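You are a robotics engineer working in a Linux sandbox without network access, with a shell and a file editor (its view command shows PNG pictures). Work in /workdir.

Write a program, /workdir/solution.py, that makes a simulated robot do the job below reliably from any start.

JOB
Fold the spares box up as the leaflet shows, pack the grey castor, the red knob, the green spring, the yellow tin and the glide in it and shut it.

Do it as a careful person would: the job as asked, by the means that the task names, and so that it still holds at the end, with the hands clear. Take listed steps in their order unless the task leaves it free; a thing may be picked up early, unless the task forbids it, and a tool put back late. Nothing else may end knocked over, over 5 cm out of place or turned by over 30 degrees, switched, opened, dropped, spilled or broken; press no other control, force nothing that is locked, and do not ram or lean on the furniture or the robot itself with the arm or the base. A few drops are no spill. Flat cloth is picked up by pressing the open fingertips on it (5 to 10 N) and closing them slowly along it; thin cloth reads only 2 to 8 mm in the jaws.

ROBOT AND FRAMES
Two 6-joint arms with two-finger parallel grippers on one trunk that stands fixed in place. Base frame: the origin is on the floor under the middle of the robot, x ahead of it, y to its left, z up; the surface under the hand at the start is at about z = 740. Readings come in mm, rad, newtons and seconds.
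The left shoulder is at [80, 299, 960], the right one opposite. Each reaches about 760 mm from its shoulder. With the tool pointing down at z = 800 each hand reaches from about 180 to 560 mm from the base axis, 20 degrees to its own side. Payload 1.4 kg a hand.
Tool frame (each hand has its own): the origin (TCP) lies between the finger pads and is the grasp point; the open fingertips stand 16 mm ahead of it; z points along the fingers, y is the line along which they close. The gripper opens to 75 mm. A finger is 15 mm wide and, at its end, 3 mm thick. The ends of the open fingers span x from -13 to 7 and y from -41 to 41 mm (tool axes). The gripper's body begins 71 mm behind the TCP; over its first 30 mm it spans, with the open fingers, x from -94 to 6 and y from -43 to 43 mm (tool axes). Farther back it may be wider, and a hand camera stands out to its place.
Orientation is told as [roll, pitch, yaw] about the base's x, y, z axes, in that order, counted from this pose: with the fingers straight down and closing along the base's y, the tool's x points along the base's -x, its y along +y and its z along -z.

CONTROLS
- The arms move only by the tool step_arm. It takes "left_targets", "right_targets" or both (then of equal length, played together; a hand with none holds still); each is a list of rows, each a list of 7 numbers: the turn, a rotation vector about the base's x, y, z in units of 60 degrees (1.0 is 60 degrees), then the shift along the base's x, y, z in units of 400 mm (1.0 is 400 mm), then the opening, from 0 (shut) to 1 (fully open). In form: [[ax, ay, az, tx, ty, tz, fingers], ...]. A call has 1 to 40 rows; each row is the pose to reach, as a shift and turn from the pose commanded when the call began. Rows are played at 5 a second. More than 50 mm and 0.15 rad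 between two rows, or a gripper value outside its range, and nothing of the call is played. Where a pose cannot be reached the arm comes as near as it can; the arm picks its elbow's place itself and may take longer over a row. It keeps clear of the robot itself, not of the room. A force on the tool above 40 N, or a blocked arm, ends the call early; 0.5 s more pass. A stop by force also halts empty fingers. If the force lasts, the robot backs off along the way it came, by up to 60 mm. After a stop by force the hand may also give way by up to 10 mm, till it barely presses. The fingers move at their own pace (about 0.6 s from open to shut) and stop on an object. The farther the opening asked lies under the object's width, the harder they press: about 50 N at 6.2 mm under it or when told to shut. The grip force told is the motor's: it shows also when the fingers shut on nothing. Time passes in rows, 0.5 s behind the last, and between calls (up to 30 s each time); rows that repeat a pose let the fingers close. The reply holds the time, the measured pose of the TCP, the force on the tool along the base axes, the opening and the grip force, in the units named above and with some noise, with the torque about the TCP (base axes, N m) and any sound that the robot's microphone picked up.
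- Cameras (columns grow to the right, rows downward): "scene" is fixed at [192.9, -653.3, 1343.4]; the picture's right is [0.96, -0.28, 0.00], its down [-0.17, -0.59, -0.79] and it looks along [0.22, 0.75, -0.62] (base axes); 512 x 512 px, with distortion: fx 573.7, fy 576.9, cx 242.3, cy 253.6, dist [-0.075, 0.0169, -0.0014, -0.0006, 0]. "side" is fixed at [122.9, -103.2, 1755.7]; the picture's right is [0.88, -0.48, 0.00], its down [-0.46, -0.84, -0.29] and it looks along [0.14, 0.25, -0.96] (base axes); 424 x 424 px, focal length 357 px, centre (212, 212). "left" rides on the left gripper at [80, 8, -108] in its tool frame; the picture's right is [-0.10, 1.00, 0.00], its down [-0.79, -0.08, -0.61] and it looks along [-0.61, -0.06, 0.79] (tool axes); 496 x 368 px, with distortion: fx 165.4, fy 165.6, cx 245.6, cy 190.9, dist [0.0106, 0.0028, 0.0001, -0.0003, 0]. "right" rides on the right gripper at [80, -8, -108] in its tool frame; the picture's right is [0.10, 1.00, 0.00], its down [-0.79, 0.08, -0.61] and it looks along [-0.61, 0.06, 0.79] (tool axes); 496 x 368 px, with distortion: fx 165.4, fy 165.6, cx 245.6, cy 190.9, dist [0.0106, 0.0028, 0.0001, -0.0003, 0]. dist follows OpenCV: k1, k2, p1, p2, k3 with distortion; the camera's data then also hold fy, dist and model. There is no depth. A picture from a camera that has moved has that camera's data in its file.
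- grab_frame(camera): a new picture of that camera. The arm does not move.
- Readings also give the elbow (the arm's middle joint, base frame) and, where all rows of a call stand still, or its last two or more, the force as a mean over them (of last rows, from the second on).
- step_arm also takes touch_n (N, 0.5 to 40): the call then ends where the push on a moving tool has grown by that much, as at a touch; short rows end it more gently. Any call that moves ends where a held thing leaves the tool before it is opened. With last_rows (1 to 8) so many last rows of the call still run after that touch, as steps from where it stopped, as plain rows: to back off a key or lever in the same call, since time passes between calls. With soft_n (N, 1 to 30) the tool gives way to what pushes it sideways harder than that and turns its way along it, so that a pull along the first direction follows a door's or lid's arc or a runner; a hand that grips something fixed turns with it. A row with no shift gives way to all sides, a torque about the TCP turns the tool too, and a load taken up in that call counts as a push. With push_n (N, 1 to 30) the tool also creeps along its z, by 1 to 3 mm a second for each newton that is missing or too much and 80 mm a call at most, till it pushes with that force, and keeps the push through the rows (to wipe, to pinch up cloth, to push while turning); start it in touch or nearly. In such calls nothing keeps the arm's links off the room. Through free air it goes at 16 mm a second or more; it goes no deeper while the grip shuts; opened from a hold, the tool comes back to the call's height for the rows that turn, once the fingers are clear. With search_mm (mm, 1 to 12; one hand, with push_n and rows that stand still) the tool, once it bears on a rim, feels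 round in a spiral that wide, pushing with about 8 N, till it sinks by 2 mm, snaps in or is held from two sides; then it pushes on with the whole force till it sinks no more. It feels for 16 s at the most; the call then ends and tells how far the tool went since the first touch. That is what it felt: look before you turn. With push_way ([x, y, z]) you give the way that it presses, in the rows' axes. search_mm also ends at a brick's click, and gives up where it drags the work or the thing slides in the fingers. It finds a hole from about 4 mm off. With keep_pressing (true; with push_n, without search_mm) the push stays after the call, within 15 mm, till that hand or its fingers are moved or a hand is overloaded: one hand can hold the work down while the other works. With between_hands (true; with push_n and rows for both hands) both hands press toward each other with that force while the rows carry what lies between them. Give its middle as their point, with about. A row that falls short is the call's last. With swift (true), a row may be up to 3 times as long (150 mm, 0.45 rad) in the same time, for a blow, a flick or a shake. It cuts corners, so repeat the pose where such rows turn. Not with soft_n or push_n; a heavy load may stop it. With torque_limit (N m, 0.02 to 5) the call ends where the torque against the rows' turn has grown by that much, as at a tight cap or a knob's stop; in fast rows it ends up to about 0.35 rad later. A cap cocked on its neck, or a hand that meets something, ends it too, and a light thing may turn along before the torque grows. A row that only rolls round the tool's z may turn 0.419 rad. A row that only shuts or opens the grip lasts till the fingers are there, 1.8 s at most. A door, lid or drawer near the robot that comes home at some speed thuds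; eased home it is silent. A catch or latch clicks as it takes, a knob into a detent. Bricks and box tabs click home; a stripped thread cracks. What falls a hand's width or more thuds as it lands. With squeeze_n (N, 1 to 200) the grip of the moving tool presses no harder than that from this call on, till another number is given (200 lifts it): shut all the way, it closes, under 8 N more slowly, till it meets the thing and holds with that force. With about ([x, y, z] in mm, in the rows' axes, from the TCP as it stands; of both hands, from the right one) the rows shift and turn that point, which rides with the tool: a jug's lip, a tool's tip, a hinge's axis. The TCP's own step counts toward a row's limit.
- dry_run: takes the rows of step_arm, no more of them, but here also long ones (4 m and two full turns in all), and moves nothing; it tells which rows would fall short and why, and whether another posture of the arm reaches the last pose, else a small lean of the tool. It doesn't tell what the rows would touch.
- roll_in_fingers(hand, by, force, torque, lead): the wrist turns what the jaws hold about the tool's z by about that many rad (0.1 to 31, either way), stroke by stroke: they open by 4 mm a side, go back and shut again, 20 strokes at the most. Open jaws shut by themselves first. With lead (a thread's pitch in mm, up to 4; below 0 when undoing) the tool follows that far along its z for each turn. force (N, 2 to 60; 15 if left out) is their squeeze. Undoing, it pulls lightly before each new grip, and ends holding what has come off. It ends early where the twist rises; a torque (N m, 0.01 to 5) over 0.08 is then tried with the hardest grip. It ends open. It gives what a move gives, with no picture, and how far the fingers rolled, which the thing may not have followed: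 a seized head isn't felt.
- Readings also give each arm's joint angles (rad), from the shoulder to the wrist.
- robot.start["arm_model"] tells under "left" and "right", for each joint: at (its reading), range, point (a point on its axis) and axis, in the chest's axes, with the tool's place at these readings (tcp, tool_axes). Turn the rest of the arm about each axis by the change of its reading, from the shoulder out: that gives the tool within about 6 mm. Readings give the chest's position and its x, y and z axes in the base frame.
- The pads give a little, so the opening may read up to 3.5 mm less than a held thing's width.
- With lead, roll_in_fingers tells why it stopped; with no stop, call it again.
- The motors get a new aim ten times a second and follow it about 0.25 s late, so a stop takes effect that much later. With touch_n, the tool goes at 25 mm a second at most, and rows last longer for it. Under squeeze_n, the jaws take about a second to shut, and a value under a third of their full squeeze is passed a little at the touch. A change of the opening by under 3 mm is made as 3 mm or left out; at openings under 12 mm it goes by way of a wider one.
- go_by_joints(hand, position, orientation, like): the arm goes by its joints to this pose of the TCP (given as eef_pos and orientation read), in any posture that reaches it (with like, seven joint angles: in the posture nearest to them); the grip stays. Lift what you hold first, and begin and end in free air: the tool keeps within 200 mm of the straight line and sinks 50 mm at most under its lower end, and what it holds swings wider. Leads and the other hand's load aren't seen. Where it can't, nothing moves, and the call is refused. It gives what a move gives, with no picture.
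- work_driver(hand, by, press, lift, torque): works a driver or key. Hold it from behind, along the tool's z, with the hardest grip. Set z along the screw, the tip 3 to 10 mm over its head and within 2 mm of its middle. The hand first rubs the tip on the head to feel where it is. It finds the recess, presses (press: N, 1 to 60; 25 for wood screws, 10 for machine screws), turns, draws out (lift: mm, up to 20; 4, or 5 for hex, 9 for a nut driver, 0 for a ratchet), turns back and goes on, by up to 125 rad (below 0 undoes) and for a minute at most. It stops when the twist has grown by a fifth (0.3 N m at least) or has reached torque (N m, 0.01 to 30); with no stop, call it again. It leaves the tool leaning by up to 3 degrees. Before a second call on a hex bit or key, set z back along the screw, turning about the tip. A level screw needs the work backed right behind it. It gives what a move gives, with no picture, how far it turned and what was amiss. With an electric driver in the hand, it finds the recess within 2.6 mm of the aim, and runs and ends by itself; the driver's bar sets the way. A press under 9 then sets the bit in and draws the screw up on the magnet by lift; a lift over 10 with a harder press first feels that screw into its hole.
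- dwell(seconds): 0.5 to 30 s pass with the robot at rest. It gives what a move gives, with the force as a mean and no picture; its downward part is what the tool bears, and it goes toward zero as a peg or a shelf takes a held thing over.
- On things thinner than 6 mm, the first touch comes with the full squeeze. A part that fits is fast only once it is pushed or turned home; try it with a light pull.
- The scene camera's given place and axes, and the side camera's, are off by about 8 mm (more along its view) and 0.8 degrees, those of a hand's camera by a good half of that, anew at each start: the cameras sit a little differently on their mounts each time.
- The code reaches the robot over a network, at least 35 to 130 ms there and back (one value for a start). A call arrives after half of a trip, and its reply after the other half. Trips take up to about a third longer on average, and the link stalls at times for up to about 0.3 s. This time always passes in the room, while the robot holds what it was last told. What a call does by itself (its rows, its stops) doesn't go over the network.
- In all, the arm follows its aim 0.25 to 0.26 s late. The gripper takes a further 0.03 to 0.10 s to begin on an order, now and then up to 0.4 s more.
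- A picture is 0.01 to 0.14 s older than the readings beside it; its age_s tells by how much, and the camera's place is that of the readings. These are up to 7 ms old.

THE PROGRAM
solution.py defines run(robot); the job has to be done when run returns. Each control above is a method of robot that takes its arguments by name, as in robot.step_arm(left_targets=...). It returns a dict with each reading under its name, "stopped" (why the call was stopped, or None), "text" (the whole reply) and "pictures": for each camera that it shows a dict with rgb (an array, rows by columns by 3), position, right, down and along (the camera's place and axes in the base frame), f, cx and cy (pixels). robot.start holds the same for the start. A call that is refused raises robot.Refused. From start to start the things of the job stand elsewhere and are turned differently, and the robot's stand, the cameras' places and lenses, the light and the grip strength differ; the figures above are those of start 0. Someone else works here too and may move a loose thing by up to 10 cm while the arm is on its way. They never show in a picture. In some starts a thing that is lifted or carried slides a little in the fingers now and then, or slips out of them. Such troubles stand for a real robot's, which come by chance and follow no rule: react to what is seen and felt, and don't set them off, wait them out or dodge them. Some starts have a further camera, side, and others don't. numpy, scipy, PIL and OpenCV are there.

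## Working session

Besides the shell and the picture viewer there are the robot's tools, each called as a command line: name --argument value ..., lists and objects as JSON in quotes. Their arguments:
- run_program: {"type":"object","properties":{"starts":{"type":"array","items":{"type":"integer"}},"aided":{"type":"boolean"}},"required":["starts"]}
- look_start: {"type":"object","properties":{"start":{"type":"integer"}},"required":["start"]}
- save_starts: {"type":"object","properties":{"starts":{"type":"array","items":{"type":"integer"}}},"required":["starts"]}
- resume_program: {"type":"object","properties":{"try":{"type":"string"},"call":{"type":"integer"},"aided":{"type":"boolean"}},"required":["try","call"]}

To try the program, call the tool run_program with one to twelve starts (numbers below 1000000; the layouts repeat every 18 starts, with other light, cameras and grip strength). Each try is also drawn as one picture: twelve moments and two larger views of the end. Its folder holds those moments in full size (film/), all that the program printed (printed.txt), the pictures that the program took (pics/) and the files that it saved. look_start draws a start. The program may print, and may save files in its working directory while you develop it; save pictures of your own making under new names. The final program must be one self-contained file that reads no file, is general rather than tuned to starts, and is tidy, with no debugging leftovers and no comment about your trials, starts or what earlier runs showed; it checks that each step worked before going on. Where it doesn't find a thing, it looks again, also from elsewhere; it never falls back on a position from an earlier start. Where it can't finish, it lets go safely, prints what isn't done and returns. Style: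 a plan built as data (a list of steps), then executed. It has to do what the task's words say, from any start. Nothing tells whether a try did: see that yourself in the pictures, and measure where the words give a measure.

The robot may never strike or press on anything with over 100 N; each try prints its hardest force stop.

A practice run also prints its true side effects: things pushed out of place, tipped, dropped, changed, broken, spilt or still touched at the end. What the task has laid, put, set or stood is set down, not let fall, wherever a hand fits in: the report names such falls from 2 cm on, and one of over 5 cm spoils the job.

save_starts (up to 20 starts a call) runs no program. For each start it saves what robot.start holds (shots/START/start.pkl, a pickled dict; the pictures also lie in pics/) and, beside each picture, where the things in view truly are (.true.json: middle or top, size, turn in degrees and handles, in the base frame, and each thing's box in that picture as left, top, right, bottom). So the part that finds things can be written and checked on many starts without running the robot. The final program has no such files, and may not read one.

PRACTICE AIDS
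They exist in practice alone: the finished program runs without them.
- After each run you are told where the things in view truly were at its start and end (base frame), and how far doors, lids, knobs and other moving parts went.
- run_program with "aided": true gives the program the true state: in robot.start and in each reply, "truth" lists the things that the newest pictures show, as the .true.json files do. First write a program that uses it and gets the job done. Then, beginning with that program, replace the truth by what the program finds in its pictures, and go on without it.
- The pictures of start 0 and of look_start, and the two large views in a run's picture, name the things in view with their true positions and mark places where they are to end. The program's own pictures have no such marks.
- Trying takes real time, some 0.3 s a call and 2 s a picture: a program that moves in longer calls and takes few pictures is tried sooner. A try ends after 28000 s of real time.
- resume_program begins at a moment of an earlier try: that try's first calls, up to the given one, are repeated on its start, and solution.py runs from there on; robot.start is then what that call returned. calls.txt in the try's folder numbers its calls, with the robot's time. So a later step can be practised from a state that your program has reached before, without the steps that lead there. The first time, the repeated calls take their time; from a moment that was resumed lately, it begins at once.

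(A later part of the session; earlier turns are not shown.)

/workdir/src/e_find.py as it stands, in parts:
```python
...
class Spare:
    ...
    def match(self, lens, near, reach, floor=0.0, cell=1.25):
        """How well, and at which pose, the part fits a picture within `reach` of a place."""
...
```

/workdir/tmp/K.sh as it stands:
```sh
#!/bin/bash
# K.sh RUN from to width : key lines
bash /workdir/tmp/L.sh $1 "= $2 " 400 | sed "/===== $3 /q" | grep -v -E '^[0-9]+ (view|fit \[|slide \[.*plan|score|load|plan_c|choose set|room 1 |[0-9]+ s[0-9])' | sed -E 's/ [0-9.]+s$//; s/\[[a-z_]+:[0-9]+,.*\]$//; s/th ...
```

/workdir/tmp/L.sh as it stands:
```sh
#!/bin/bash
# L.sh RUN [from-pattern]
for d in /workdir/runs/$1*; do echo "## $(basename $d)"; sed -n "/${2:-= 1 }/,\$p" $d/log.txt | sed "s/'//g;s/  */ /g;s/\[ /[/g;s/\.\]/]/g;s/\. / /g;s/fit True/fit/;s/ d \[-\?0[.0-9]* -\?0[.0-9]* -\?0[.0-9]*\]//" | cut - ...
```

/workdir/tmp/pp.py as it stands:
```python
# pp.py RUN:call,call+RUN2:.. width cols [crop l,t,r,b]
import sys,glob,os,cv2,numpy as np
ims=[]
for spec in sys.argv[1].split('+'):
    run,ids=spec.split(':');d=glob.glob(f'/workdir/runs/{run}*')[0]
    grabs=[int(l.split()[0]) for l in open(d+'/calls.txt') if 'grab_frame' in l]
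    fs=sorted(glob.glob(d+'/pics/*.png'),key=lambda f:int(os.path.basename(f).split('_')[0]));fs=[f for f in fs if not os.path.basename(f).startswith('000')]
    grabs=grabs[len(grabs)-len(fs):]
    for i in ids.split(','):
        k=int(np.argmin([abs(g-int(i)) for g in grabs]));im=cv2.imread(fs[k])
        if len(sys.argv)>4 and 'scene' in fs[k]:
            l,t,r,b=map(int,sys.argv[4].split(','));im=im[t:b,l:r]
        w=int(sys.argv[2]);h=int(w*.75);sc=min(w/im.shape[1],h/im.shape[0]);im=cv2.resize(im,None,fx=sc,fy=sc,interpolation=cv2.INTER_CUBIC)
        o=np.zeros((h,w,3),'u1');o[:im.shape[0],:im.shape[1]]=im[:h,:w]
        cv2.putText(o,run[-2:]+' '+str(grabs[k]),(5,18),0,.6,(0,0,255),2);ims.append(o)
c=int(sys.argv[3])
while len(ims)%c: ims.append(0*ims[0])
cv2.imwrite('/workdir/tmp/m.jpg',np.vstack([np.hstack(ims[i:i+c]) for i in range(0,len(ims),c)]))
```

```bash
cd /workdir; sed -n '/^457 pick/,/^480 T/p' runs/067_start36/log.txt | cut -c1-150; for s in 37 38 39 42 43 45 46 49 50 52; do echo "# $s"; bash tmp/K.sh 067_start$s 5 6 250 | grep -E "choose folding|driven|TROUBLE" | sed -E 's/ (L|R)(be|fe|side)=[0-9-]+//g; s/w0.0//' | cut -c1-130; done; python3 tmp/pp.py 067_start36:462,469,470,446 620 2 60,60,340,270
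```

```text
457 pick left wing 405,-16,-7:2.3 1s
457 choose folding_over 2.33 right [-226.8    0.     0.   -20. ] [  0. 260.   0.  20. -28.] 0.7s
459   fit True [459] 0.97 d [ 0.5 -0.1 -0. ]
460 hold [ -8 260   8] plan [  0 260   6] w0.0 [  0   0 -11] F [  1  -1 -14] 
464   fit True [464] 0.97 d [0.9 0.  0.1]
465    55 s1.0 [-126.  227.   25.] [-127  227   26] plan [-128  227   24] w0.0 [0 0 0] F [2 5 0] 
466    81 s1.0 [-108.  227.   34.] [-108  226   34] plan [-116  227   32] w0.0 [3 0 1] F [3 4 2] 
467    136 s0.7 [-73. 227.  29.] [-54 222  54] plan [-97 227  35] w0.0 [7 0 1] F [2 3 0] 
468    169 s0.4 [-60. 227.  11.] [-55 214   6] plan [-66 227  22] w0.0 [ 3  2 -6] F [ 5 11 -4] 
470 *driven [-55 214   6] plan [-66 227  22] w0.0 [ 3  2 -6] F [ 5 11 -4] 408 -14 -6.0 Lbe=88 Lwing=54 Lside=90 Rbe=77 Rwing=91 Rside=90
470   drive 53 -> 169 of 169 6 calls
473   view right 105 [  80 -160  136] 45 0.5s
476   view left 148 [-80 160 206] -135 0.7s
478   fit True [475, 478] 0.98 d [-1.  -0.3 -0. ]
478 B 405 -16 -6.7 Lbe=92 Lfe=91 Lside=89 Lwing=53 Rbe=89 Rfe=86 Rside=91 Rwing=92 front=88 inner=90 top=90
480 T 408 -14 -6.0 Lbe=88 Lwing=54 Lside=90 Rbe=77 Rwing=91
# 37
378 choose folding_over 2.76 left [207.2 60 0 0 ] [-30 200 90 20 0]
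392 *driven [109 205 29] plan [116 206 27]  [-7 0 2] F [-8 0 0] 377 -60 14.0 Rwing=80
403 *driven [60 207 9] plan [60 207 10]  [-3 1 -2] F [-3 -1 -6] 377 -60 14.0 Rwing=172
451 choose folding_over 2.71 right [-197.3 -90 -12 -20 ] [0 200 90 -20 -28]
465 *driven [-114 199 40] plan [-115 199 37]  [5 0 2] F [5 -1 2] 397 -58 0.0 Lwing=67 Rwing=90
474 *driven [-60 198 12] plan [-62 197 16]  [3 1 -7] F [4 2 -6] 397 -58 0.0 Lwing=172 Rwing=90
# 38
343 choose folding_over 2.84 left [217 0 0 -20] [-60 142 -45 0 0]
361 *driven [62 216 10] plan [60 217 11]  [-3 1 -3] F [-3 -1 -8] 397 -17 7.0 Rwing=172
396 choose folding_over 3.11 right [-197.3 -90 -12 -20 ] [0 260 0 20 -28]
408 *driven [-114 197 34] plan [-117 197 32]  [6 0 2] F [3 -7 3] 396 -17 -7.0 Lwing=70 Rwing=91
418 *driven [-61 199 12] plan [-60 197 11]  [2 -1 -5] F [3 1 -7] 397 -18 -7.0 Lwing=172 Rwing=91
# 39
643 choose folding_over 3.72 left [197.3 -60 0 -20 ] [-30 142 135 20 0]
660 *driven [110 195 37] plan [116 196 35]  [-10 0 4] F [-7 -1 -2] 338 -31 -9.0 Rwing=79
670 *driven [52 198 14] plan [65 197 21]  [-5 1 -2] F [-6 1 0] 338 -31 -9.0 Rwing=172
703 choose folding_over 2.86 right [-197.3 -90 -12 -20 ] [0 230 0 0 -28]
716 *driven [-113 200 39] plan [-115 200 37]  [6 0 2] F [5 2 0] 397 -19 0.0 Lwing=70 Rwing=90
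722 *driven [-58 187 11] plan [-69 197 26]  [4 2 -6] F [4 7 -1] 397 -19 0.0 Lwing=49 Rwing=90
732 choose folding_over 2.63 right [-197.3 -90 -12 -20 ] [0 230 0 0 -28]
746 *driven [-55 197 13] plan [-60 197 11]  [1 2 -8] F [-1 0 -9] 397 -20 0.0 Lwing=172 Rwing=90
# 42
416 choose folding_over 2.33 right [-197.3 -90 -12 -20 ] [0 200 90 -20 -28]
429 *driven [-113 195 34] plan [-113 196 35]  [4 0 2] F [4 -1 3] 407 -43 -3.0 Lwing=68
436 *driven [-59 190 7] plan [-60 197 12]  [2 2 -8] F [5 7 -8] 407 -43 -3.0 Lwing=50
446 choose folding_over 2.42 right [-197.3 -90 -12 -20 ] [0 200 90 -20 -28]
459 *driven [-59 189 7] plan [-61 197 12]  [3 2 -8] F [5 7 -8] 407 -44 -2.0 Lwing=54
469 choose folding_over 2.42 right [-197.3 -90 -12 -20 ] [0 200 90 -20 -28]
483 *driven [-56 197 12] plan [-60 197 11]  [2 2 -8] F [3 3 -10] 407 -44 -2.0 Lwing=172
507 choose folding_over 3.49 left [197.3 60 0 -20 ] [-30 142 90 20 0]
522 *driven [117 194 28] plan [116 195 28]  [-7 0 2] F [-9 -2 2] 407 -44 -2.0 Lwing=92 Rwing=66
534 *driven [63 196 12] plan [60 197 12]  [-3 1 -4] F [-3 1 -4] 407 -44 -2.0 Lwing=92 Rwing=169
# 43
406 choose folding_over 3.34 right [-217 -90 -12 -20] [30 260 0 20 -28]
419 *driven [-102 218 41] plan [-116 218 35]  [6 0 2] F [7 7 2] 404 -11 0.0 Lwing=85
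425 *driven [-53 204 10] plan [-69 217 25]  [4 1 -4] F [1 1 0] 405 -11 0.0 Lwing=58
435 choose folding_over 2.77 right [-217 -90 -12 -20] [30 260 0 20 -28]
449 *driven [-57 217 13] plan [-64 217 19]  [3 0 -5] F [5 6 -4] 405 -11 1.0 Lwing=172
483 choose folding_over 2.45 left [217 0 0 -20] [-60 142 -45 0 0]
497 *driven [116 215 26] plan [116 215 26]  [-6 0 3] F [-11 0 1] 405 -12 7.0 Lwing=89 Rwing=70
507 *driven [58 216 10] plan [60 217 12]  [-2 1 -4] F [-3 1 -7] 405 -12 7.0 Lwing=89 Rwing=172
# 45
403 choose folding_over 2.7 right [-197.3 -90 -12 -20 ] [0 200 90 -20 -28]
416 *driven [-111 196 34] plan [-114 196 32]  [4 0 2] F [6 5 2] 410 -19 -1.0 Lwing=71
424 *driven [-58 195 12] plan [-60 197 11]  [2 2 -7] F [4 4 -9] 410 -19 -1.0 inner=89 Lwing=172
459 choose folding_over 2.38 left [217 0 0 -20] [-60 142 -45 0 0]
475 *driven [115 219 26] plan [117 218 25]  [-7 0 3] F [-6 -2 0] 410 -20 7.0 Lwing=92 Rwing=71
485 *driven [46 219 12] plan [64 217 20]  [-5 1 -3] F [-6 0 -2] 410 -20 7.0 Lwing=92 Rwing=172
# 46
610 choose folding_over 2.61 left [197.3 60 0 0 ] [-30 170 90 20 0]
624 *driven [116 194 26] plan [115 195 27]  [-5 0 2] F [-10 1 1] 376 -62 2.0 Rwing=68
635 *driven [58 197 9] plan [60 197 10]  [-2 0 -2] F [0 -1 -4] 376 -62 2.0 Rwing=172
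677 choose folding_over 2.82 right [-197.3 -90 -12 -20 ] [0 200 90 -20 -28]
690 *driven [-111 195 39] plan [-115 196 36]  [5 0 2] F [5 4 4] 404 -48 0.0 Lwing=73 Rwing=92
697 *driven [-59 189 7] plan [-60 197 11]  [2 2 -8] F [6 7 -8] 404 -48 0.0 Lwing=50 Rwing=92
707 choose folding_over 2.3 right [-197.3 -90 -12 -20 ] [0 200 90 -20 -28]
721 *driven [-55 196 12] plan [-60 197 11]  [1 2 -8] F [5 6 -9] 403 -48 0.0 Lwing=172 Rwing=92
# 49
347 choose folding_over 3.0 right [-197.3 -90 -12 -20 ] [0 260 0 20 -28]
359 *driven [-113 195 36] plan [-117 195 33]  [5 0 2] F [3 -4 3] 406 -18 -5.0 inner=89 Lwing=69
365 *driven [-56 186 9] plan [-70 197 26]  [4 2 -6] F [-1 -5 0] 406 -19 -5.0 Lwing=50
375 choose folding_over 2.83 right [-217 -60 -12 -20] [0 260 0 20 -28]
389 *driven [-59 216 13] plan [-63 217 18]  [3 1 -6] F [6 8 -5] 406 -19 -5.0 Lwing=172
437 choose folding_over 2.67 left [217 0 0 -20] [-60 142 -45 0 0]
454 *driven [115 216 34] plan [116 217 34]  [-7 0 3] F [-9 -2 0] 410 -22 6.0 Lwing=90 Rwing=71
464 *driven [60 217 11] plan [62 217 15]  [-3 1 -3] F [-4 0 -3] 410 -22 6.0 Lwing=90 Rwing=172
# 50
339 choose folding_over 3.3 right [-236.7 -60 0 0 ] [30 230 90 -20 0]
357 *driven [-117 233 37] plan [-116 234 37]  [7 0 2] F [5 0 -1] 404 60 167.0 Lwing=66
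369 *driven [-61 236 8] plan [-60 237 10]  [2 1 -2] F [4 1 -4] 404 60 167.0 Lwing=172
417 choose folding_over 2.97 left [197.3 90 -12 20 ] [0 200 90 20 -28]
430 *driven [107 196 42] plan [114 196 37]  [-6 0 2] F [-5 3 2] 403 25 -180.0 Lwing=90 Rwing=78
438 *driven [58 197 12] plan [60 197 11]  [-2 1 -7] F [-2 2 -8] 403 25 -180.0 Lwing=90 Rwing=172
# 52
434 choose folding_over 2.46 left [217 0 0 -20] [-60 142 -45 0 0]
452 *driven [105 227 42] plan [117 226 38]  [-11 0 7] F [-8 -1 -1] 400 -9 10.0 Rwing=88
465 *driven [85 224 2] plan [60 217 11]  [-6 0 -7] F [-8 -2 -10] 409 1 16.0 Rwing=96
476 choose folding_over 2.32 left [207.2 0 0 -20 ] [-60 142 -45 0 0]
492 *driven [60 210 10] plan [62 207 16]  [-4 0 -1] F [-8 0 -2] 412 5 18.0 Rwing=172
526 choose folding_over 2.62 right [-197.3 -90 -12 -20 ] [0 200 90 -20 -28]
538 *driven [-106 196 29] plan [-111 197 28]  [4 0 2] F [6 4 1] 401 -15 0.0 Lwing=79 Rwing=90
544 *driven [-56 186 8] plan [-68 197 25]  [4 2 -5] F [5 9 -2] 401 -15 0.0 Lwing=57 Rwing=90
554 choose folding_over 2.59 right [-217 -90 -12 -20] [0 260 0 0 -28]
568 *driven [-56 214 12] plan [-63 217 19]  [3 1 -5] F [8 10 -5] 401 -15 0.0 Lwing=172 Rwing=90
```

View /workdir/tmp/m.jpg

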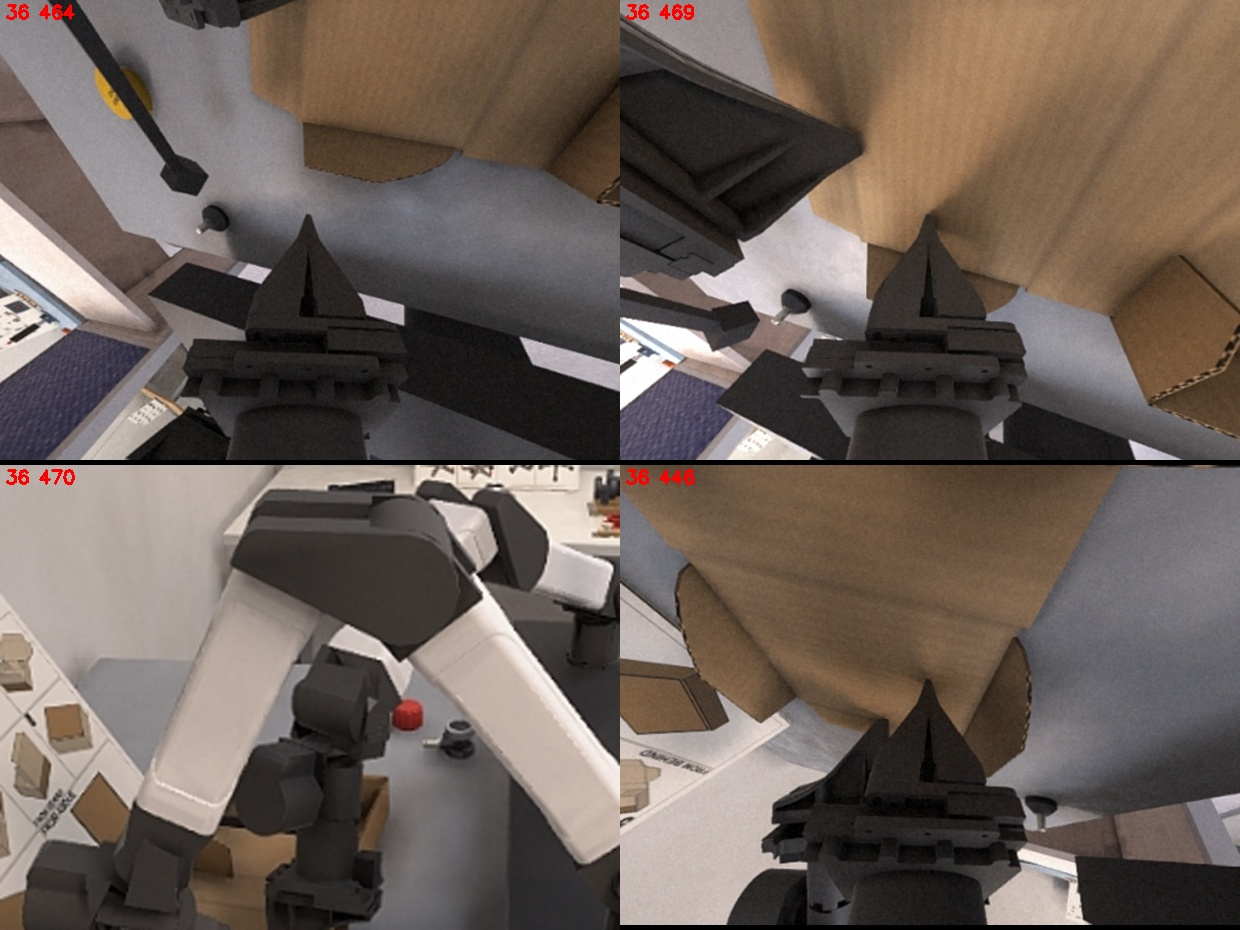

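```bash
cd /workdir; f(){ echo "# $1"; awk -v a=$2 -v b=$3 '$1>a && $1<=b && $3 ~ /^s[0-9]/' runs/067_start$1/log.txt | sed 's/  */ /g;s/\[ /[/g;s/w0.0//' | cut -c1-120; }; f 36 441 447; f 41 458 464; f 42 429 436; f 42 469 483; f 46 690 697; f 49 359 365; f 52 538 544; f 52 452 465; f 45 416 424; f 38 408 418; f 45 475 485
```

```text
# 36
442 39 s1.0 [-132. 197. 16.] [-132 197 16] plan [-135 197 11]  [2 0 1] F [4 6 -1] 
443 77 s1.0 [-107. 197. 32.] [-108 197 33] plan [-123 197 24]  [6 0 2] F [4 2 3] 
444 128 s0.7 [-75. 197. 30.] [-64 193 49] plan [-96 197 35]  [7 0 1] F [3 8 1] 
445 169 s0.4 [-60. 197. 11.] [-54 188 8] plan [-68 197 25]  [4 2 -6] F [6 11 -2] 
# 41
459 39 s1.0 [-132. 197. 16.] [-133 196 16] plan [-135 197 11]  [3 0 1] F [4 6 -1] 
460 73 s1.0 [-110. 197. 31.] [-111 196 34] plan [-125 196 25]  [6 0 2] F [5 4 2] 
461 125 s0.7 [-77. 197. 31.] [-66 192 51] plan [-99 197 36]  [7 0 2] F [3 10 0] 
462 169 s0.4 [-60. 197. 11.] [-56 188 8] plan [-69 197 26]  [4 2 -6] F [2 6 -1] 
# 42
430 39 s1.0 [-131. 197. 16.] [-132 196 16] plan [-134 197 11]  [3 0 1] F [4 3 0] 
431 72 s1.0 [-111. 197. 31.] [-112 196 33] plan [-124 196 24]  [6 0 2] F [1 -5 3] 
432 120 s0.7 [-80. 197. 32.] [-72 196 51] plan [-100 197 36]  [7 0 2] F [3 5 0] 
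433 165 s0.4 [-61. 197. 13.] [-57 189 15] plan [-72 197 28]  [4 2 -5] F [2 2 -1] 
434 168 s0.4 [-60. 197. 12.] [-59 190 7] plan [-60 197 12]  [2 2 -8] F [5 7 -8] 
# 42
476 57 s1.0 [-122. 197. 25.] [-122 198 26] plan [-124 197 24]  [0 0 0] F [2 4 -1] 
477 81 s1.0 [-104. 197. 33.] [-105 198 34] plan [-112 198 31]  [3 0 1] F [2 1 1] 
478 111 s0.7 [-85. 197. 34.] [-84 196 41] plan [-94 197 35]  [7 0 1] F [5 4 0] 
479 136 s0.4 [-71. 197. 28.] [-67 196 33] plan [-77 197 31]  [5 1 -3] F [5 6 -3] 
480 163 s0.4 [-62. 197. 15.] [-57 196 17] plan [-65 197 21]  [4 1 -6] F [4 6 -4] 
481 169 s0.4 [-60. 197. 11.] [-56 197 12] plan [-60 197 11]  [2 2 -8] F [3 3 -10] 
# 46
691 38 s1.0 [-132. 197. 15.] [-132 196 15] plan [-135 197 11]  [3 0 1] F [4 3 0] 
692 72 s1.0 [-111. 197. 31.] [-111 196 32] plan [-124 196 24]  [6 0 2] F [3 0 4] 
693 117 s0.7 [-81. 197. 33.] [-76 196 50] plan [-100 197 35]  [7 0 2] F [3 4 0] 
694 157 s0.4 [-63. 197. 18.] [-59 190 20] plan [-73 197 29]  [5 2 -5] F [5 8 -1] 
695 169 s0.4 [-60. 197. 11.] [-59 189 7] plan [-60 197 11]  [2 2 -8] F [6 7 -8] 
# 49
360 38 s1.0 [-132. 197. 15.] [-133 199 15] plan [-135 197 11]  [3 0 1] F [4 4 -2] 
361 72 s1.0 [-111. 197. 31.] [-112 199 33] plan [-125 199 24]  [6 0 2] F [0 -9 0] 
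362 125 s0.7 [-77. 197. 31.] [-67 195 52] plan [-100 198 35]  [7 0 2] F [2 5 0] 
363 169 s0.4 [-60. 197. 11.] [-56 186 9] plan [-70 197 26]  [4 2 -6] F [-1 -5 0] 
# 52
539 39 s1.0 [-132. 197. 15.] [-130 196 14] plan [-135 197 11]  [2 0 1] F [4 6 -1] 
540 81 s1.0 [-104. 197. 33.] [-104 197 31] plan [-122 197 23]  [6 0 2] F [-1 -6 4] 
541 128 s0.7 [-75. 197. 30.] [-65 193 47] plan [-94 197 34]  [7 0 1] F [5 6 -1] 
542 169 s0.4 [-60. 197. 11.] [-56 186 8] plan [-68 197 25]  [4 2 -5] F [5 9 -2] 
# 52
453 32 s1.0 [138. 217. 12.] [126 221 4] plan [138 217 12]  [-3 0 1] F [1 -1 2] 
454 69 s1.0 [117. 217. 31.] [108 222 10] plan [121 220 15]  [-6 0 2] F [-7 0 0] 
455 90 s0.7 [101. 217. 34.] [98 222 13] plan [100 220 20]  [-5 0 2] F [-8 0 1] 
456 100 s0.5 [95. 217. 35.] [94 227 21] plan [91 217 35]  [-6 0 3] F [-8 -2 5] 
457 101 s0.5 [94. 217. 35.] [93 227 20] plan [85 217 35]  [-6 0 2] F [-8 -2 4] 
458 102 s0.8 [93. 217. 35.] [93 228 19] plan [84 217 34]  [-9 0 2] F [-13 -2 5] 
459 108 s1.1 [90. 217. 35.] [91 230 16] plan [84 217 34]  [-13 -1 1] F [-11 -3 2] 
460 130 s1.2 [76. 217. 31.] [85 226 15] plan [80 217 33]  [-14 -1 -1] F [-12 -1 -1] 
461 136 s0.9 [73. 217. 29.] [86 225 11] plan [68 217 25]  [-10 0 -4] F [-13 -2 -2] 
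462 156 s1.0 [64. 217. 19.] [85 225 7] plan [66 217 22]  [-10 0 -6] F [-12 -1 -5] 
463 169 s0.8 [60. 217. 11.] [85 224 2] plan [60 217 11]  [-6 0 -7] F [-8 -2 -10] 
# 45
417 37 s1.0 [-133. 197. 14.] [-132 195 14] plan [-135 197 11]  [2 0 1] F [3 3 0] 
418 73 s1.0 [-110. 197. 31.] [-110 195 31] plan [-124 195 23]  [6 0 2] F [4 1 3] 
419 105 s0.7 [-88. 197. 35.] [-88 194 40] plan [-99 196 34]  [7 0 2] F [7 5 0] 
420 131 s0.4 [-74. 197. 29.] [-71 194 33] plan [-80 197 32]  [5 1 -2] F [7 6 -2] 
421 161 s0.4 [-62. 197. 16.] [-60 195 17] plan [-67 197 23]  [4 2 -5] F [-1 -4 -3] 
422 169 s0.4 [-60. 197. 11.] [-58 195 12] plan [-60 197 11]  [2 2 -7] F [4 4 -9] 
# 38
409 37 s1.0 [-132. 197. 15.] [-134 200 15] plan [-135 197 11]  [2 0 1] F [3 0 -2] 
410 66 s1.0 [-115. 197. 29.] [-116 200 32] plan [-126 200 24]  [6 0 2] F [4 1 0] 
411 88 s0.7 [-98. 197. 34.] [-99 200 37] plan [-105 199 35]  [5 0 2] F [4 -3 1] 
412 99 s0.4 [-92. 197. 35.] [-92 200 37] plan [-89 197 35]  [5 0 0] F [5 2 0] 
413 114 s0.4 [-83. 197. 34.] [-82 200 36] plan [-83 197 34]  [5 0 -1] F [3 -6 -2] 
414 132 s0.4 [-73. 197. 29.] [-72 198 30] plan [-75 197 30]  [5 -1 -2] F [6 7 -3] 
415 154 s0.4 [-64. 197. 19.] [-64 198 19] plan [-66 197 23]  [4 -1 -4] F [4 3 -3] 
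416 167 s0.4 [-61. 197. 12.] [-61 199 12] plan [-60 197 11]  [2 -1 -5] F [3 1 -7] 
# 45
476 32 s1.0 [138. 217. 12.] [135 220 6] plan [138 217 12]  [-1 0 0] F [3 -2 0] 
477 42 s1.0 [134. 217. 18.] [129 220 14] plan [129 219 16]  [-4 0 2] F [-10 0 0] 
478 60 s1.0 [123. 217. 28.] [119 220 21] plan [121 219 23]  [-6 0 2] F [-9 -1 0] 
479 79 s0.9 [109. 217. 33.] [108 219 24] plan [109 219 27]  [-6 0 2] F [-9 -1 0] 
480 90 s0.7 [101. 217. 34.] [100 219 25] plan [98 218 32]  [-7 0 1] F [-7 -1 1] 
481 96 s0.7 [97. 217. 35.] [96 217 28] plan [91 217 35]  [-8 0 1] F [-12 0 1] 
482 139 s0.8 [71. 217. 28.] [71 216 27] plan [88 217 35]  [-10 0 2] F [-8 0 1] 
483 169 s0.5 [60. 217. 11.] [46 219 12] plan [64 217 20]  [-5 1 -3] F [-6 0 -2] 
```

```bash
cd /workdir; python3 - <<'E'
import re,glob
for f in sorted(glob.glob('/workdir/runs/067_start*/log.txt'))[:12:2]:
    name='';arm='';o=[]
    for l in open(f):
        p=l.split()
        if p[1]=='pick': name=' '.join(p[2:4])
        if 'choose folding_over' in l: arm=p[4]
        m=re.match(r'\d+\s+(\d+) s([\d.]+)',l)
        if m: o.append(m[1]+':'+m[2])
        if p[1]=='drive': print(f[-10:-8],name[:10],arm[0],' '.join(o));o=[]
E
```

```text
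36 right side r 17:1.0 28:1.0 42:1.0 57:1.0 69:1.0
36 right side r 32:1.0 52:1.0 72:0.8 89:0.6 101:0.5 120:0.5 133:0.4 134:0.4 138:0.7 139:0.9 140:1.2 141:1.5 142:1.8
36 left side l 6:1.0 27:1.0 40:0.8 52:0.8 66:0.8 69:0.8
36 left side l 36:1.0 62:1.0 81:0.7 99:0.5 117:0.4 134:0.4 141:0.4 144:0.5 147:0.7 153:1.0
36 right side l 85:1.0 109:1.0 136:0.7 143:0.4 143:0.5 144:0.8 145:1.1 145:1.4
36 right wing l 11:1.0 22:1.0 35:1.0 43:1.0 53:1.0 65:1.0 65:0.8 69:1.1
36 right wing l 32:1.0 51:1.0 66:0.8 83:0.8 104:0.7 111:0.5 134:0.6 152:0.4 166:0.4 169:0.4
36 left wing r 18:1.0 36:1.0 55:0.9 70:0.7
36 left wing r 39:1.0 77:1.0 128:0.7 169:0.4
36 left wing r 55:1.0 81:1.0 136:0.7 169:0.4
36 left wing r 55:1.0 78:1.0 132:0.7 169:0.4
36 left wing r 55:1.0 79:1.0 132:0.7 168:0.4
36 left wing r 55:1.0 80:1.0 135:0.7 168:0.4
36 left wing r 55:1.0 81:1.0 135:0.7 168:0.4
36 left wing r 55:1.0 79:1.0 132:0.7 168:0.4
36 left wing r 56:1.0 80:1.0 134:0.7 168:0.4
36 left wing r 57:1.0 81:1.0 135:0.7 169:0.4
36 flap 404,- l 34:1.0 54:1.0 79:0.8 110:0.5 113:0.4
38 right side r 20:1.0 34:1.0 49:1.0 62:1.0 65:0.8 70:1.0
38 right side r 32:1.0 48:1.0 68:1.0 87:0.8 100:0.6 115:0.6 131:0.6 134:0.6 137:0.8 139:1.0 141:1.3 143:1.6 145:1.9 152:2.2
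38 left side r 11:1.0 27:1.0 38:1.0 52:1.0 69:1.0
38 left side r 32:1.0 53:1.0 72:0.8 90:0.6 107:0.5 124:0.4 137:0.4 142:0.4 144:0.6 146:0.8 147:1.1 147:1.4 146:1.7 146:2.0
38 right wing l 31:1.0 41:1.0 55:1.0 74:1.0 94:0.8 113:0.6 139:0.4 160:0.4 169:0.4
38 left wing r 17:1.0 33:1.0 50:1.0 69:0.9
38 left wing r 37:1.0 66:1.0 88:0.7 99:0.4 114:0.4 132:0.4 154:0.4 167:0.4
38 flap 404,- l 16:1.0 32:1.0 54:1.0 69:0.7
38 flap 404,- l 35:1.0 76:1.0 109:0.7
38 flap 404,- l 47:1.0 76:1.0 122:0.7 125:0.4
41 right side r 16:1.0 30:1.0 48:1.0 66:0.9 69:0.8
41 right side r 32:1.0 54:1.0 71:0.7 91:0.6 100:0.4 114:0.4 133:0.4 139:0.4 142:0.5 145:0.8 149:1.0 153:1.2
41 left side l 10:1.0 31:1.0 44:0.8 57:0.8 68:0.8
41 left side l 34:1.0 59:1.0 78:0.7 97:0.5 113:0.4 130:0.4 137:0.4 141:0.5 143:0.7 147:1.0 153:1.2
41 right wing l 10:1.0 20:1.0 31:1.0 36:1.0 43:1.2 54:1.2 65:1.2 65:0.8 66:1.1 69:1.4
41 right wing l 32:1.0 49:1.0 64:0.9 75:0.8 99:0.8 102:0.5 132:0.7 160:0.4 169:0.4
41 left wing r 14:1.0 31:1.0 54:0.9 69:0.6
41 left wing r 39:1.0 73:1.0 125:0.7 169:0.4
41 left wing r 49:1.0 76:1.0 134:0.7 169:0.4
41 left wing r 52:1.0 76:1.0 131:0.7 169:0.4
41 left wing r 53:1.0 77:1.0 132:0.7 168:0.4
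41 left wing r 52:1.0 76:1.0 130:0.7 168:0.4
41 left wing r 55:1.0 78:1.0 130:0.7 169:0.4
41 left wing r 54:1.0 78:1.0 131:0.7 169:0.4
41 left wing r 55:1.0 78:1.0 130:0.7 169:0.4
41 flap 410,- l 32:1.0 46:1.0 77:1.0 111:0.7
43 right side r 15:1.0 29:1.0 42:1.0 52:1.0 64:1.0 66:0.8 69:1.1
43 right side r 31:1.0 46:1.0 63:1.0 82:0.8 99:0.6 112:0.6 132:0.6 137:0.4 139:0.6 140:0.8 142:1.1 143:1.4 143:1.7 144:2.0 145:2.2
43 left side l 6:1.0 26:1.0 39:0.8 51:0.8 67:0.8 69:0.8
43 left side l 40:1.0 70:1.0 87:0.7 109:0.6 126:0.4 138:0.4 142:0.4 145:0.6 147:0.8 153:1.1
43 left wing r 14:1.0 30:1.0 40:1.0 52:1.0 70:1.0
43 left wing r 40:1.0 84:1.0 126:0.7 168:0.4
43 left wing r 59:1.0 84:1.0 117:0.7 140:0.4 169:0.4
43 right wing l 20:1.0 32:1.0 44:1.0 59:1.0 70:1.0
43 right wing l 32:1.0 45:1.0 63:1.0 80:0.8 96:0.7 133:0.7 161:0.4 168:0.4
43 flap 407,- l 20:1.0 37:1.0 61:0.9 69:0.6
43 flap 407,- l 34:1.0 67:1.0 90:0.7 109:0.4
46 right side r 14:1.0 29:1.0 44:1.0 59:1.0 69:1.0
46 right side r 32:1.0 53:1.0 71:0.8 91:0.6 100:0.4 111:0.4 130:0.4 138:0.4 142:0.4 145:0.6 149:0.9 153:1.1
46 left side r 11:1.0 30:1.0 42:0.8 54:0.8 69:0.8
46 left side r 32:1.0 58:1.0 76:0.7 92:0.6 110:0.5 127:0.4 137:0.4 142:0.4 145:0.6 147:0.8 147:1.1 146:1.4 146:1.7 146:2.0
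46 right wing l 19:1.0 29:1.0 41:1.0 55:1.0 67:1.0 69:0.8
46 right wing l 31:1.0 46:1.0 66:1.0 85:0.8 99:0.6 115:0.6 145:0.6 166:0.4 168:0.4
46 left wing r 14:1.0 33:1.0 48:0.8 64:0.8 69:0.8
46 left wing r 38:1.0 72:1.0 117:0.7 157:0.4 169:0.4
46 left wing r 53:1.0 74:1.0 107:0.8 135:0.5 164:0.4 169:0.4
46 flap 404,- l 14:1.0 33:1.0 57:0.8 69:0.5
46 flap 404,- l 34:1.0 73:1.0 109:0.7
50 left side l 18:1.0 31:1.0 46:1.0 63:1.0 69:0.8
50 left side l 31:1.0 49:1.0 67:0.9 82:0.8 105:0.8 126:0.5 135:0.4 140:0.4 142:0.6 146:0.8 152:1.0
50 right side l 11:1.0 30:1.0 41:0.8 52:0.8 64:0.8 69:0.8
50 right side l 32:1.0 58:1.0 80:0.7 93:0.4 109:0.4 125:0.4 136:0.4 143:0.4 145:0.5 148:0.8 150:1.0 150:1.3 149:1.6 149:1.9 149:2.2
50 left wing r 6:1.0 17:1.0 25:1.0 31:1.0 38:1.2 48:1.2 59:1.2 67:1.2 67:0.8 68:1.1
50 left wing r 31:1.0 44:1.0 59:1.0 80:1.0 106:0.8 115:0.5 127:0.5 148:0.5 164:0.4 169:0.4
50 right wing l 12:1.0 28:1.0 45:1.0 59:0.9 70:0.9
50 right wing l 41:1.0 78:1.0 109:0.7 131:0.4 158:0.4 168:0.4
50 flap 401,2 r 16:1.0 35:1.0 54:0.8 70:0.7
50 flap 401,2 r 34:1.0 71:1.0 109:0.7
```

```bash
cd /workdir; clean(){ sed -E 's/ (L|R)(be|fe|side|wing)=[0-9-]+//g; s/ (front|inner|top)=[0-9]+//g' | cut -c1-$1; }; bash tmp/K.sh 067_start37 8 9 300 | clean 150 | head -50;  bash tmp/K.sh 067_start52 8 9 300 | clean 150 | head -30; bash tmp/K.sh 067_start45 11 12 300 | clean 150 | head -30
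```

```text
## 067_start37
565 ===== 8 pack the grey castor t=1196
565 aside grey castor
568 sight grey castor 1.2 [231 -302]/0 true [227 -302 760]/5 tilt 90
570 sight grey castor 1.8 [232 -301]/0 true [227 -302 760]/5 tilt 90
571 down [-174 -245 8] plan [-172 -245 9] w75.0 [0 0 0] F [0 -1 -2] 
575 fit False [575] 0.27
578 *set [94 -271 8] plan [98 -270 9] w44.9 [0 0 -2] F [0 0 -3] 396 -57 0.0 lid=8 flap=56
580 fit False [580] 0.24
580 sight grey castor 2.5 [496 -321]/90 true [490 -320 760]/94 tilt 90
583 sight grey castor 15.7 [494 -319]/50 true [490 -320 760]/94 tilt 90
585 sight grey castor 15.2 [494 -321]/90 true [490 -320 760]/94 tilt 90
587 sight grey castor 13.3 [496 -318]/60 true [490 -320 760]/94 tilt 90
590 sight grey castor 13.3 [494 -321]/90 true [490 -320 760]/94 tilt 90
593 sight grey castor 15.2 [494 -319]/50 true [490 -320 760]/94 tilt 90
593 TROUBLE the grey castor does not stay where it is seen 
605 B 401 -55 0.1 back=41 flap=56 lid=7
607 T 396 -57 0.0 back=40 lid=8 flap=56
609 sight grey castor 15.2 [494 -321]/90 true [490 -320 760]/94 tilt 90
611 sight grey castor 12.2 [496 -319]/60 true [490 -320 760]/94 tilt 90
614 sight grey castor 12.2 [494 -321]/90 true [490 -320 760]/94 tilt 90
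617 sight grey castor 15.2 [494 -319]/50 true [490 -320 760]/94 tilt 90
619 sight grey castor 15.2 [494 -321]/90 true [490 -320 760]/94 tilt 90
619 TROUBLE the grey castor does not stay where it is seen 
631 B 401 -55 0.0 back=40 flap=56 lid=8
633 T 396 -57 0.0 back=40 lid=8 flap=56
635 sight grey castor 13.3 [496 -318]/60 true [490 -320 760]/94 tilt 90
638 sight grey castor 13.0 [496 -321]/90 true [490 -320 760]/94 tilt 90
641 sight grey castor 15.7 [494 -319]/50 true [490 -320 760]/94 tilt 90
643 sight grey castor 15.2 [494 -321]/90 true [490 -320 760]/94 tilt 90
645 sight grey castor 12.2 [496 -319]/60 true [490 -320 760]/94 tilt 90
645 TROUBLE the grey castor does not stay where it is seen 
657 B 401 -55 0.1 back=40 flap=56 lid=8
659 T 396 -57 0.0 back=40 lid=8 flap=56
662 sight grey castor 12.2 [494 -321]/90 true [490 -320 760]/94 tilt 90
665 sight grey castor 13.3 [496 -318]/60 true [490 -320 760]/94 tilt 90
668 sight grey castor 13.0 [496 -321]/90 true [490 -320 760]/94 tilt 90
671 sight grey castor 16.5 [496 -318]/50 true [490 -320 760]/94 tilt 90
673 sight grey castor 16.8 [494 -321]/90 true [490 -320 760]/94 tilt 90
673 TROUBLE the grey castor does not stay where it is seen 
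685 B 401 -56 0.1 back=40 flap=55 lid=9
687 T 396 -57 0.0 back=40 lid=8 flap=56
690 sight grey castor 15.7 [496 -319]/50 true [490 -320 760]/94 tilt 90
692 sight grey castor 15.7 [494 -321]/90 true [490 -320 760]/94 tilt 90
694 sight grey castor 12.2 [496 -319]/60 true [490 -320 760]/94 tilt 90
697 sight grey castor 12.2 [494 -321]/90 true [490 -320 760]/94 tilt 90
700 sight grey castor 12.2 [496 -319]/60 true [490 -320 760]/94 tilt 90
700 TROUBLE the grey castor does not stay where it is seen 
712 B 402 -55 0.1 back=40 flap=55 lid=9
714 T 396 -57 0.0 back=40 lid=8 flap=56
## 067_start52
769 ===== 8 pack the grey castor t=1618
772 sight grey castor 4.0 [382 -303]/0 true [377 -302 760]/5 tilt 90
774 sight grey castor 17.5 [382 -303]/-50 true [377 -302 760]/5 tilt 90
776 sight grey castor 18.7 [382 -302]/0 true [377 -302 760]/5 tilt 90
778 sight grey castor 1.8 [381 -303]/0 true [377 -302 760]/5 tilt 90
780 sight grey castor 17.5 [381 -303]/-50 true [377 -302 760]/5 tilt 90
782 sight grey castor 19.2 [382 -302]/0 true [377 -302 760]/5 tilt 90
784 sight grey castor 1.2 [382 -303]/0 true [377 -302 760]/5 tilt 90
786 sight grey castor 14.0 [382 -303]/-40 true [377 -302 760]/5 tilt 90
786 TROUBLE the grey castor does not stay where it is seen 
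798 B 397 -16 6.6 back=4 flap=44 lid=20
800 T 392 -16 7.0 back=4 lid=21
803 sight grey castor 15.2 [381 -303]/0 true [377 -302 760]/5 tilt 90
805 sight grey castor 1.2 [382 -303]/0 true [377 -302 760]/5 tilt 90
807 sight grey castor 18.7 [381 -303]/-50 true [377 -302 760]/5 tilt 90
809 sight grey castor 19.2 [382 -302]/0 true [377 -302 760]/5 tilt 90
811 sight grey castor 1.8 [381 -303]/0 true [377 -302 760]/5 tilt 90
813 sight grey castor 17.5 [381 -303]/-50 true [377 -302 760]/5 tilt 90
815 sight grey castor 19.2 [382 -302]/0 true [377 -302 760]/5 tilt 90
815 TROUBLE the grey castor does not stay where it is seen 
827 B 396 -15 6.6 back=3 flap=43 lid=22
829 T 392 -16 7.0 back=4 lid=21
831 sight grey castor 1.8 [381 -303]/0 true [377 -302 760]/5 tilt 90
833 sight grey castor 17.5 [381 -303]/-50 true [377 -302 760]/5 tilt 90
835 sight grey castor 18.7 [381 -302]/0 true [377 -302 760]/5 tilt 90
837 sight grey castor 1.2 [381 -303]/0 true [377 -302 760]/5 tilt 90
839 sight grey castor 17.5 [381 -303]/-50 true [377 -302 760]/5 tilt 90
841 sight grey castor 18.7 [381 -302]/0 true [377 -302 760]/5 tilt 90
843 sight grey castor 1.2 [381 -303]/0 true [377 -302 760]/5 tilt 90
## 067_start45
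736 ===== 11 pack the yellow tin t=1616
736 aside yellow tin
740 fit False [740] 0.18
740 sight yellow tin 3.8 [237 373]/0 true [243 369 751]/149 tilt 0
742 fit False [742] 0.36
742 sight yellow tin 0.0 [237 373]/0 true [243 369 751]/149 tilt 0
743 down [-112 408 2] plan [-110 405 3] w74.9 [0 0 0] F [-1 1 -8] 
747 fit False [747] 0.42
750 *set [46 378 3] plan [51 376 3] w45.8 [0 0 -2] F [-1 0 -6] 406 -19 9.0 lid=43 flap=62
752 sight yellow tin 20.2 [398 371]/0 true [404 364 751]/254 tilt 0
752 TROUBLE no hand can carry the yellow tin there 
764 B 400 -13 9.0 back=15 flap=71 lid=22
766 T 406 -19 9.0 flap=62
766 TROUBLE no hand can carry the yellow tin there 
778 B 400 -16 9.0 back=11 flap=72 lid=26
780 T 406 -19 9.0 lid=43 flap=62
780 TROUBLE no hand can carry the yellow tin there 
792 B 401 -17 9.1 back=9 flap=71 lid=31
794 T 406 -19 9.0 lid=43 flap=62
794 TROUBLE no hand can carry the yellow tin there 
807 B 401 -16 8.9 back=7 flap=70 lid=34
809 T 406 -19 9.0 flap=62
809 TROUBLE no hand can carry the yellow tin there 
821 B 400 -15 9.0 back=6 flap=68 lid=35
823 T 406 -19 9.0 flap=62
823 TROUBLE no hand can carry the yellow tin there 
835 B 401 -15 9.0 back=5 flap=68 lid=36
837 T 406 -19 9.0 flap=62
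837 TROUBLE no hand can carry the yellow tin there 
```

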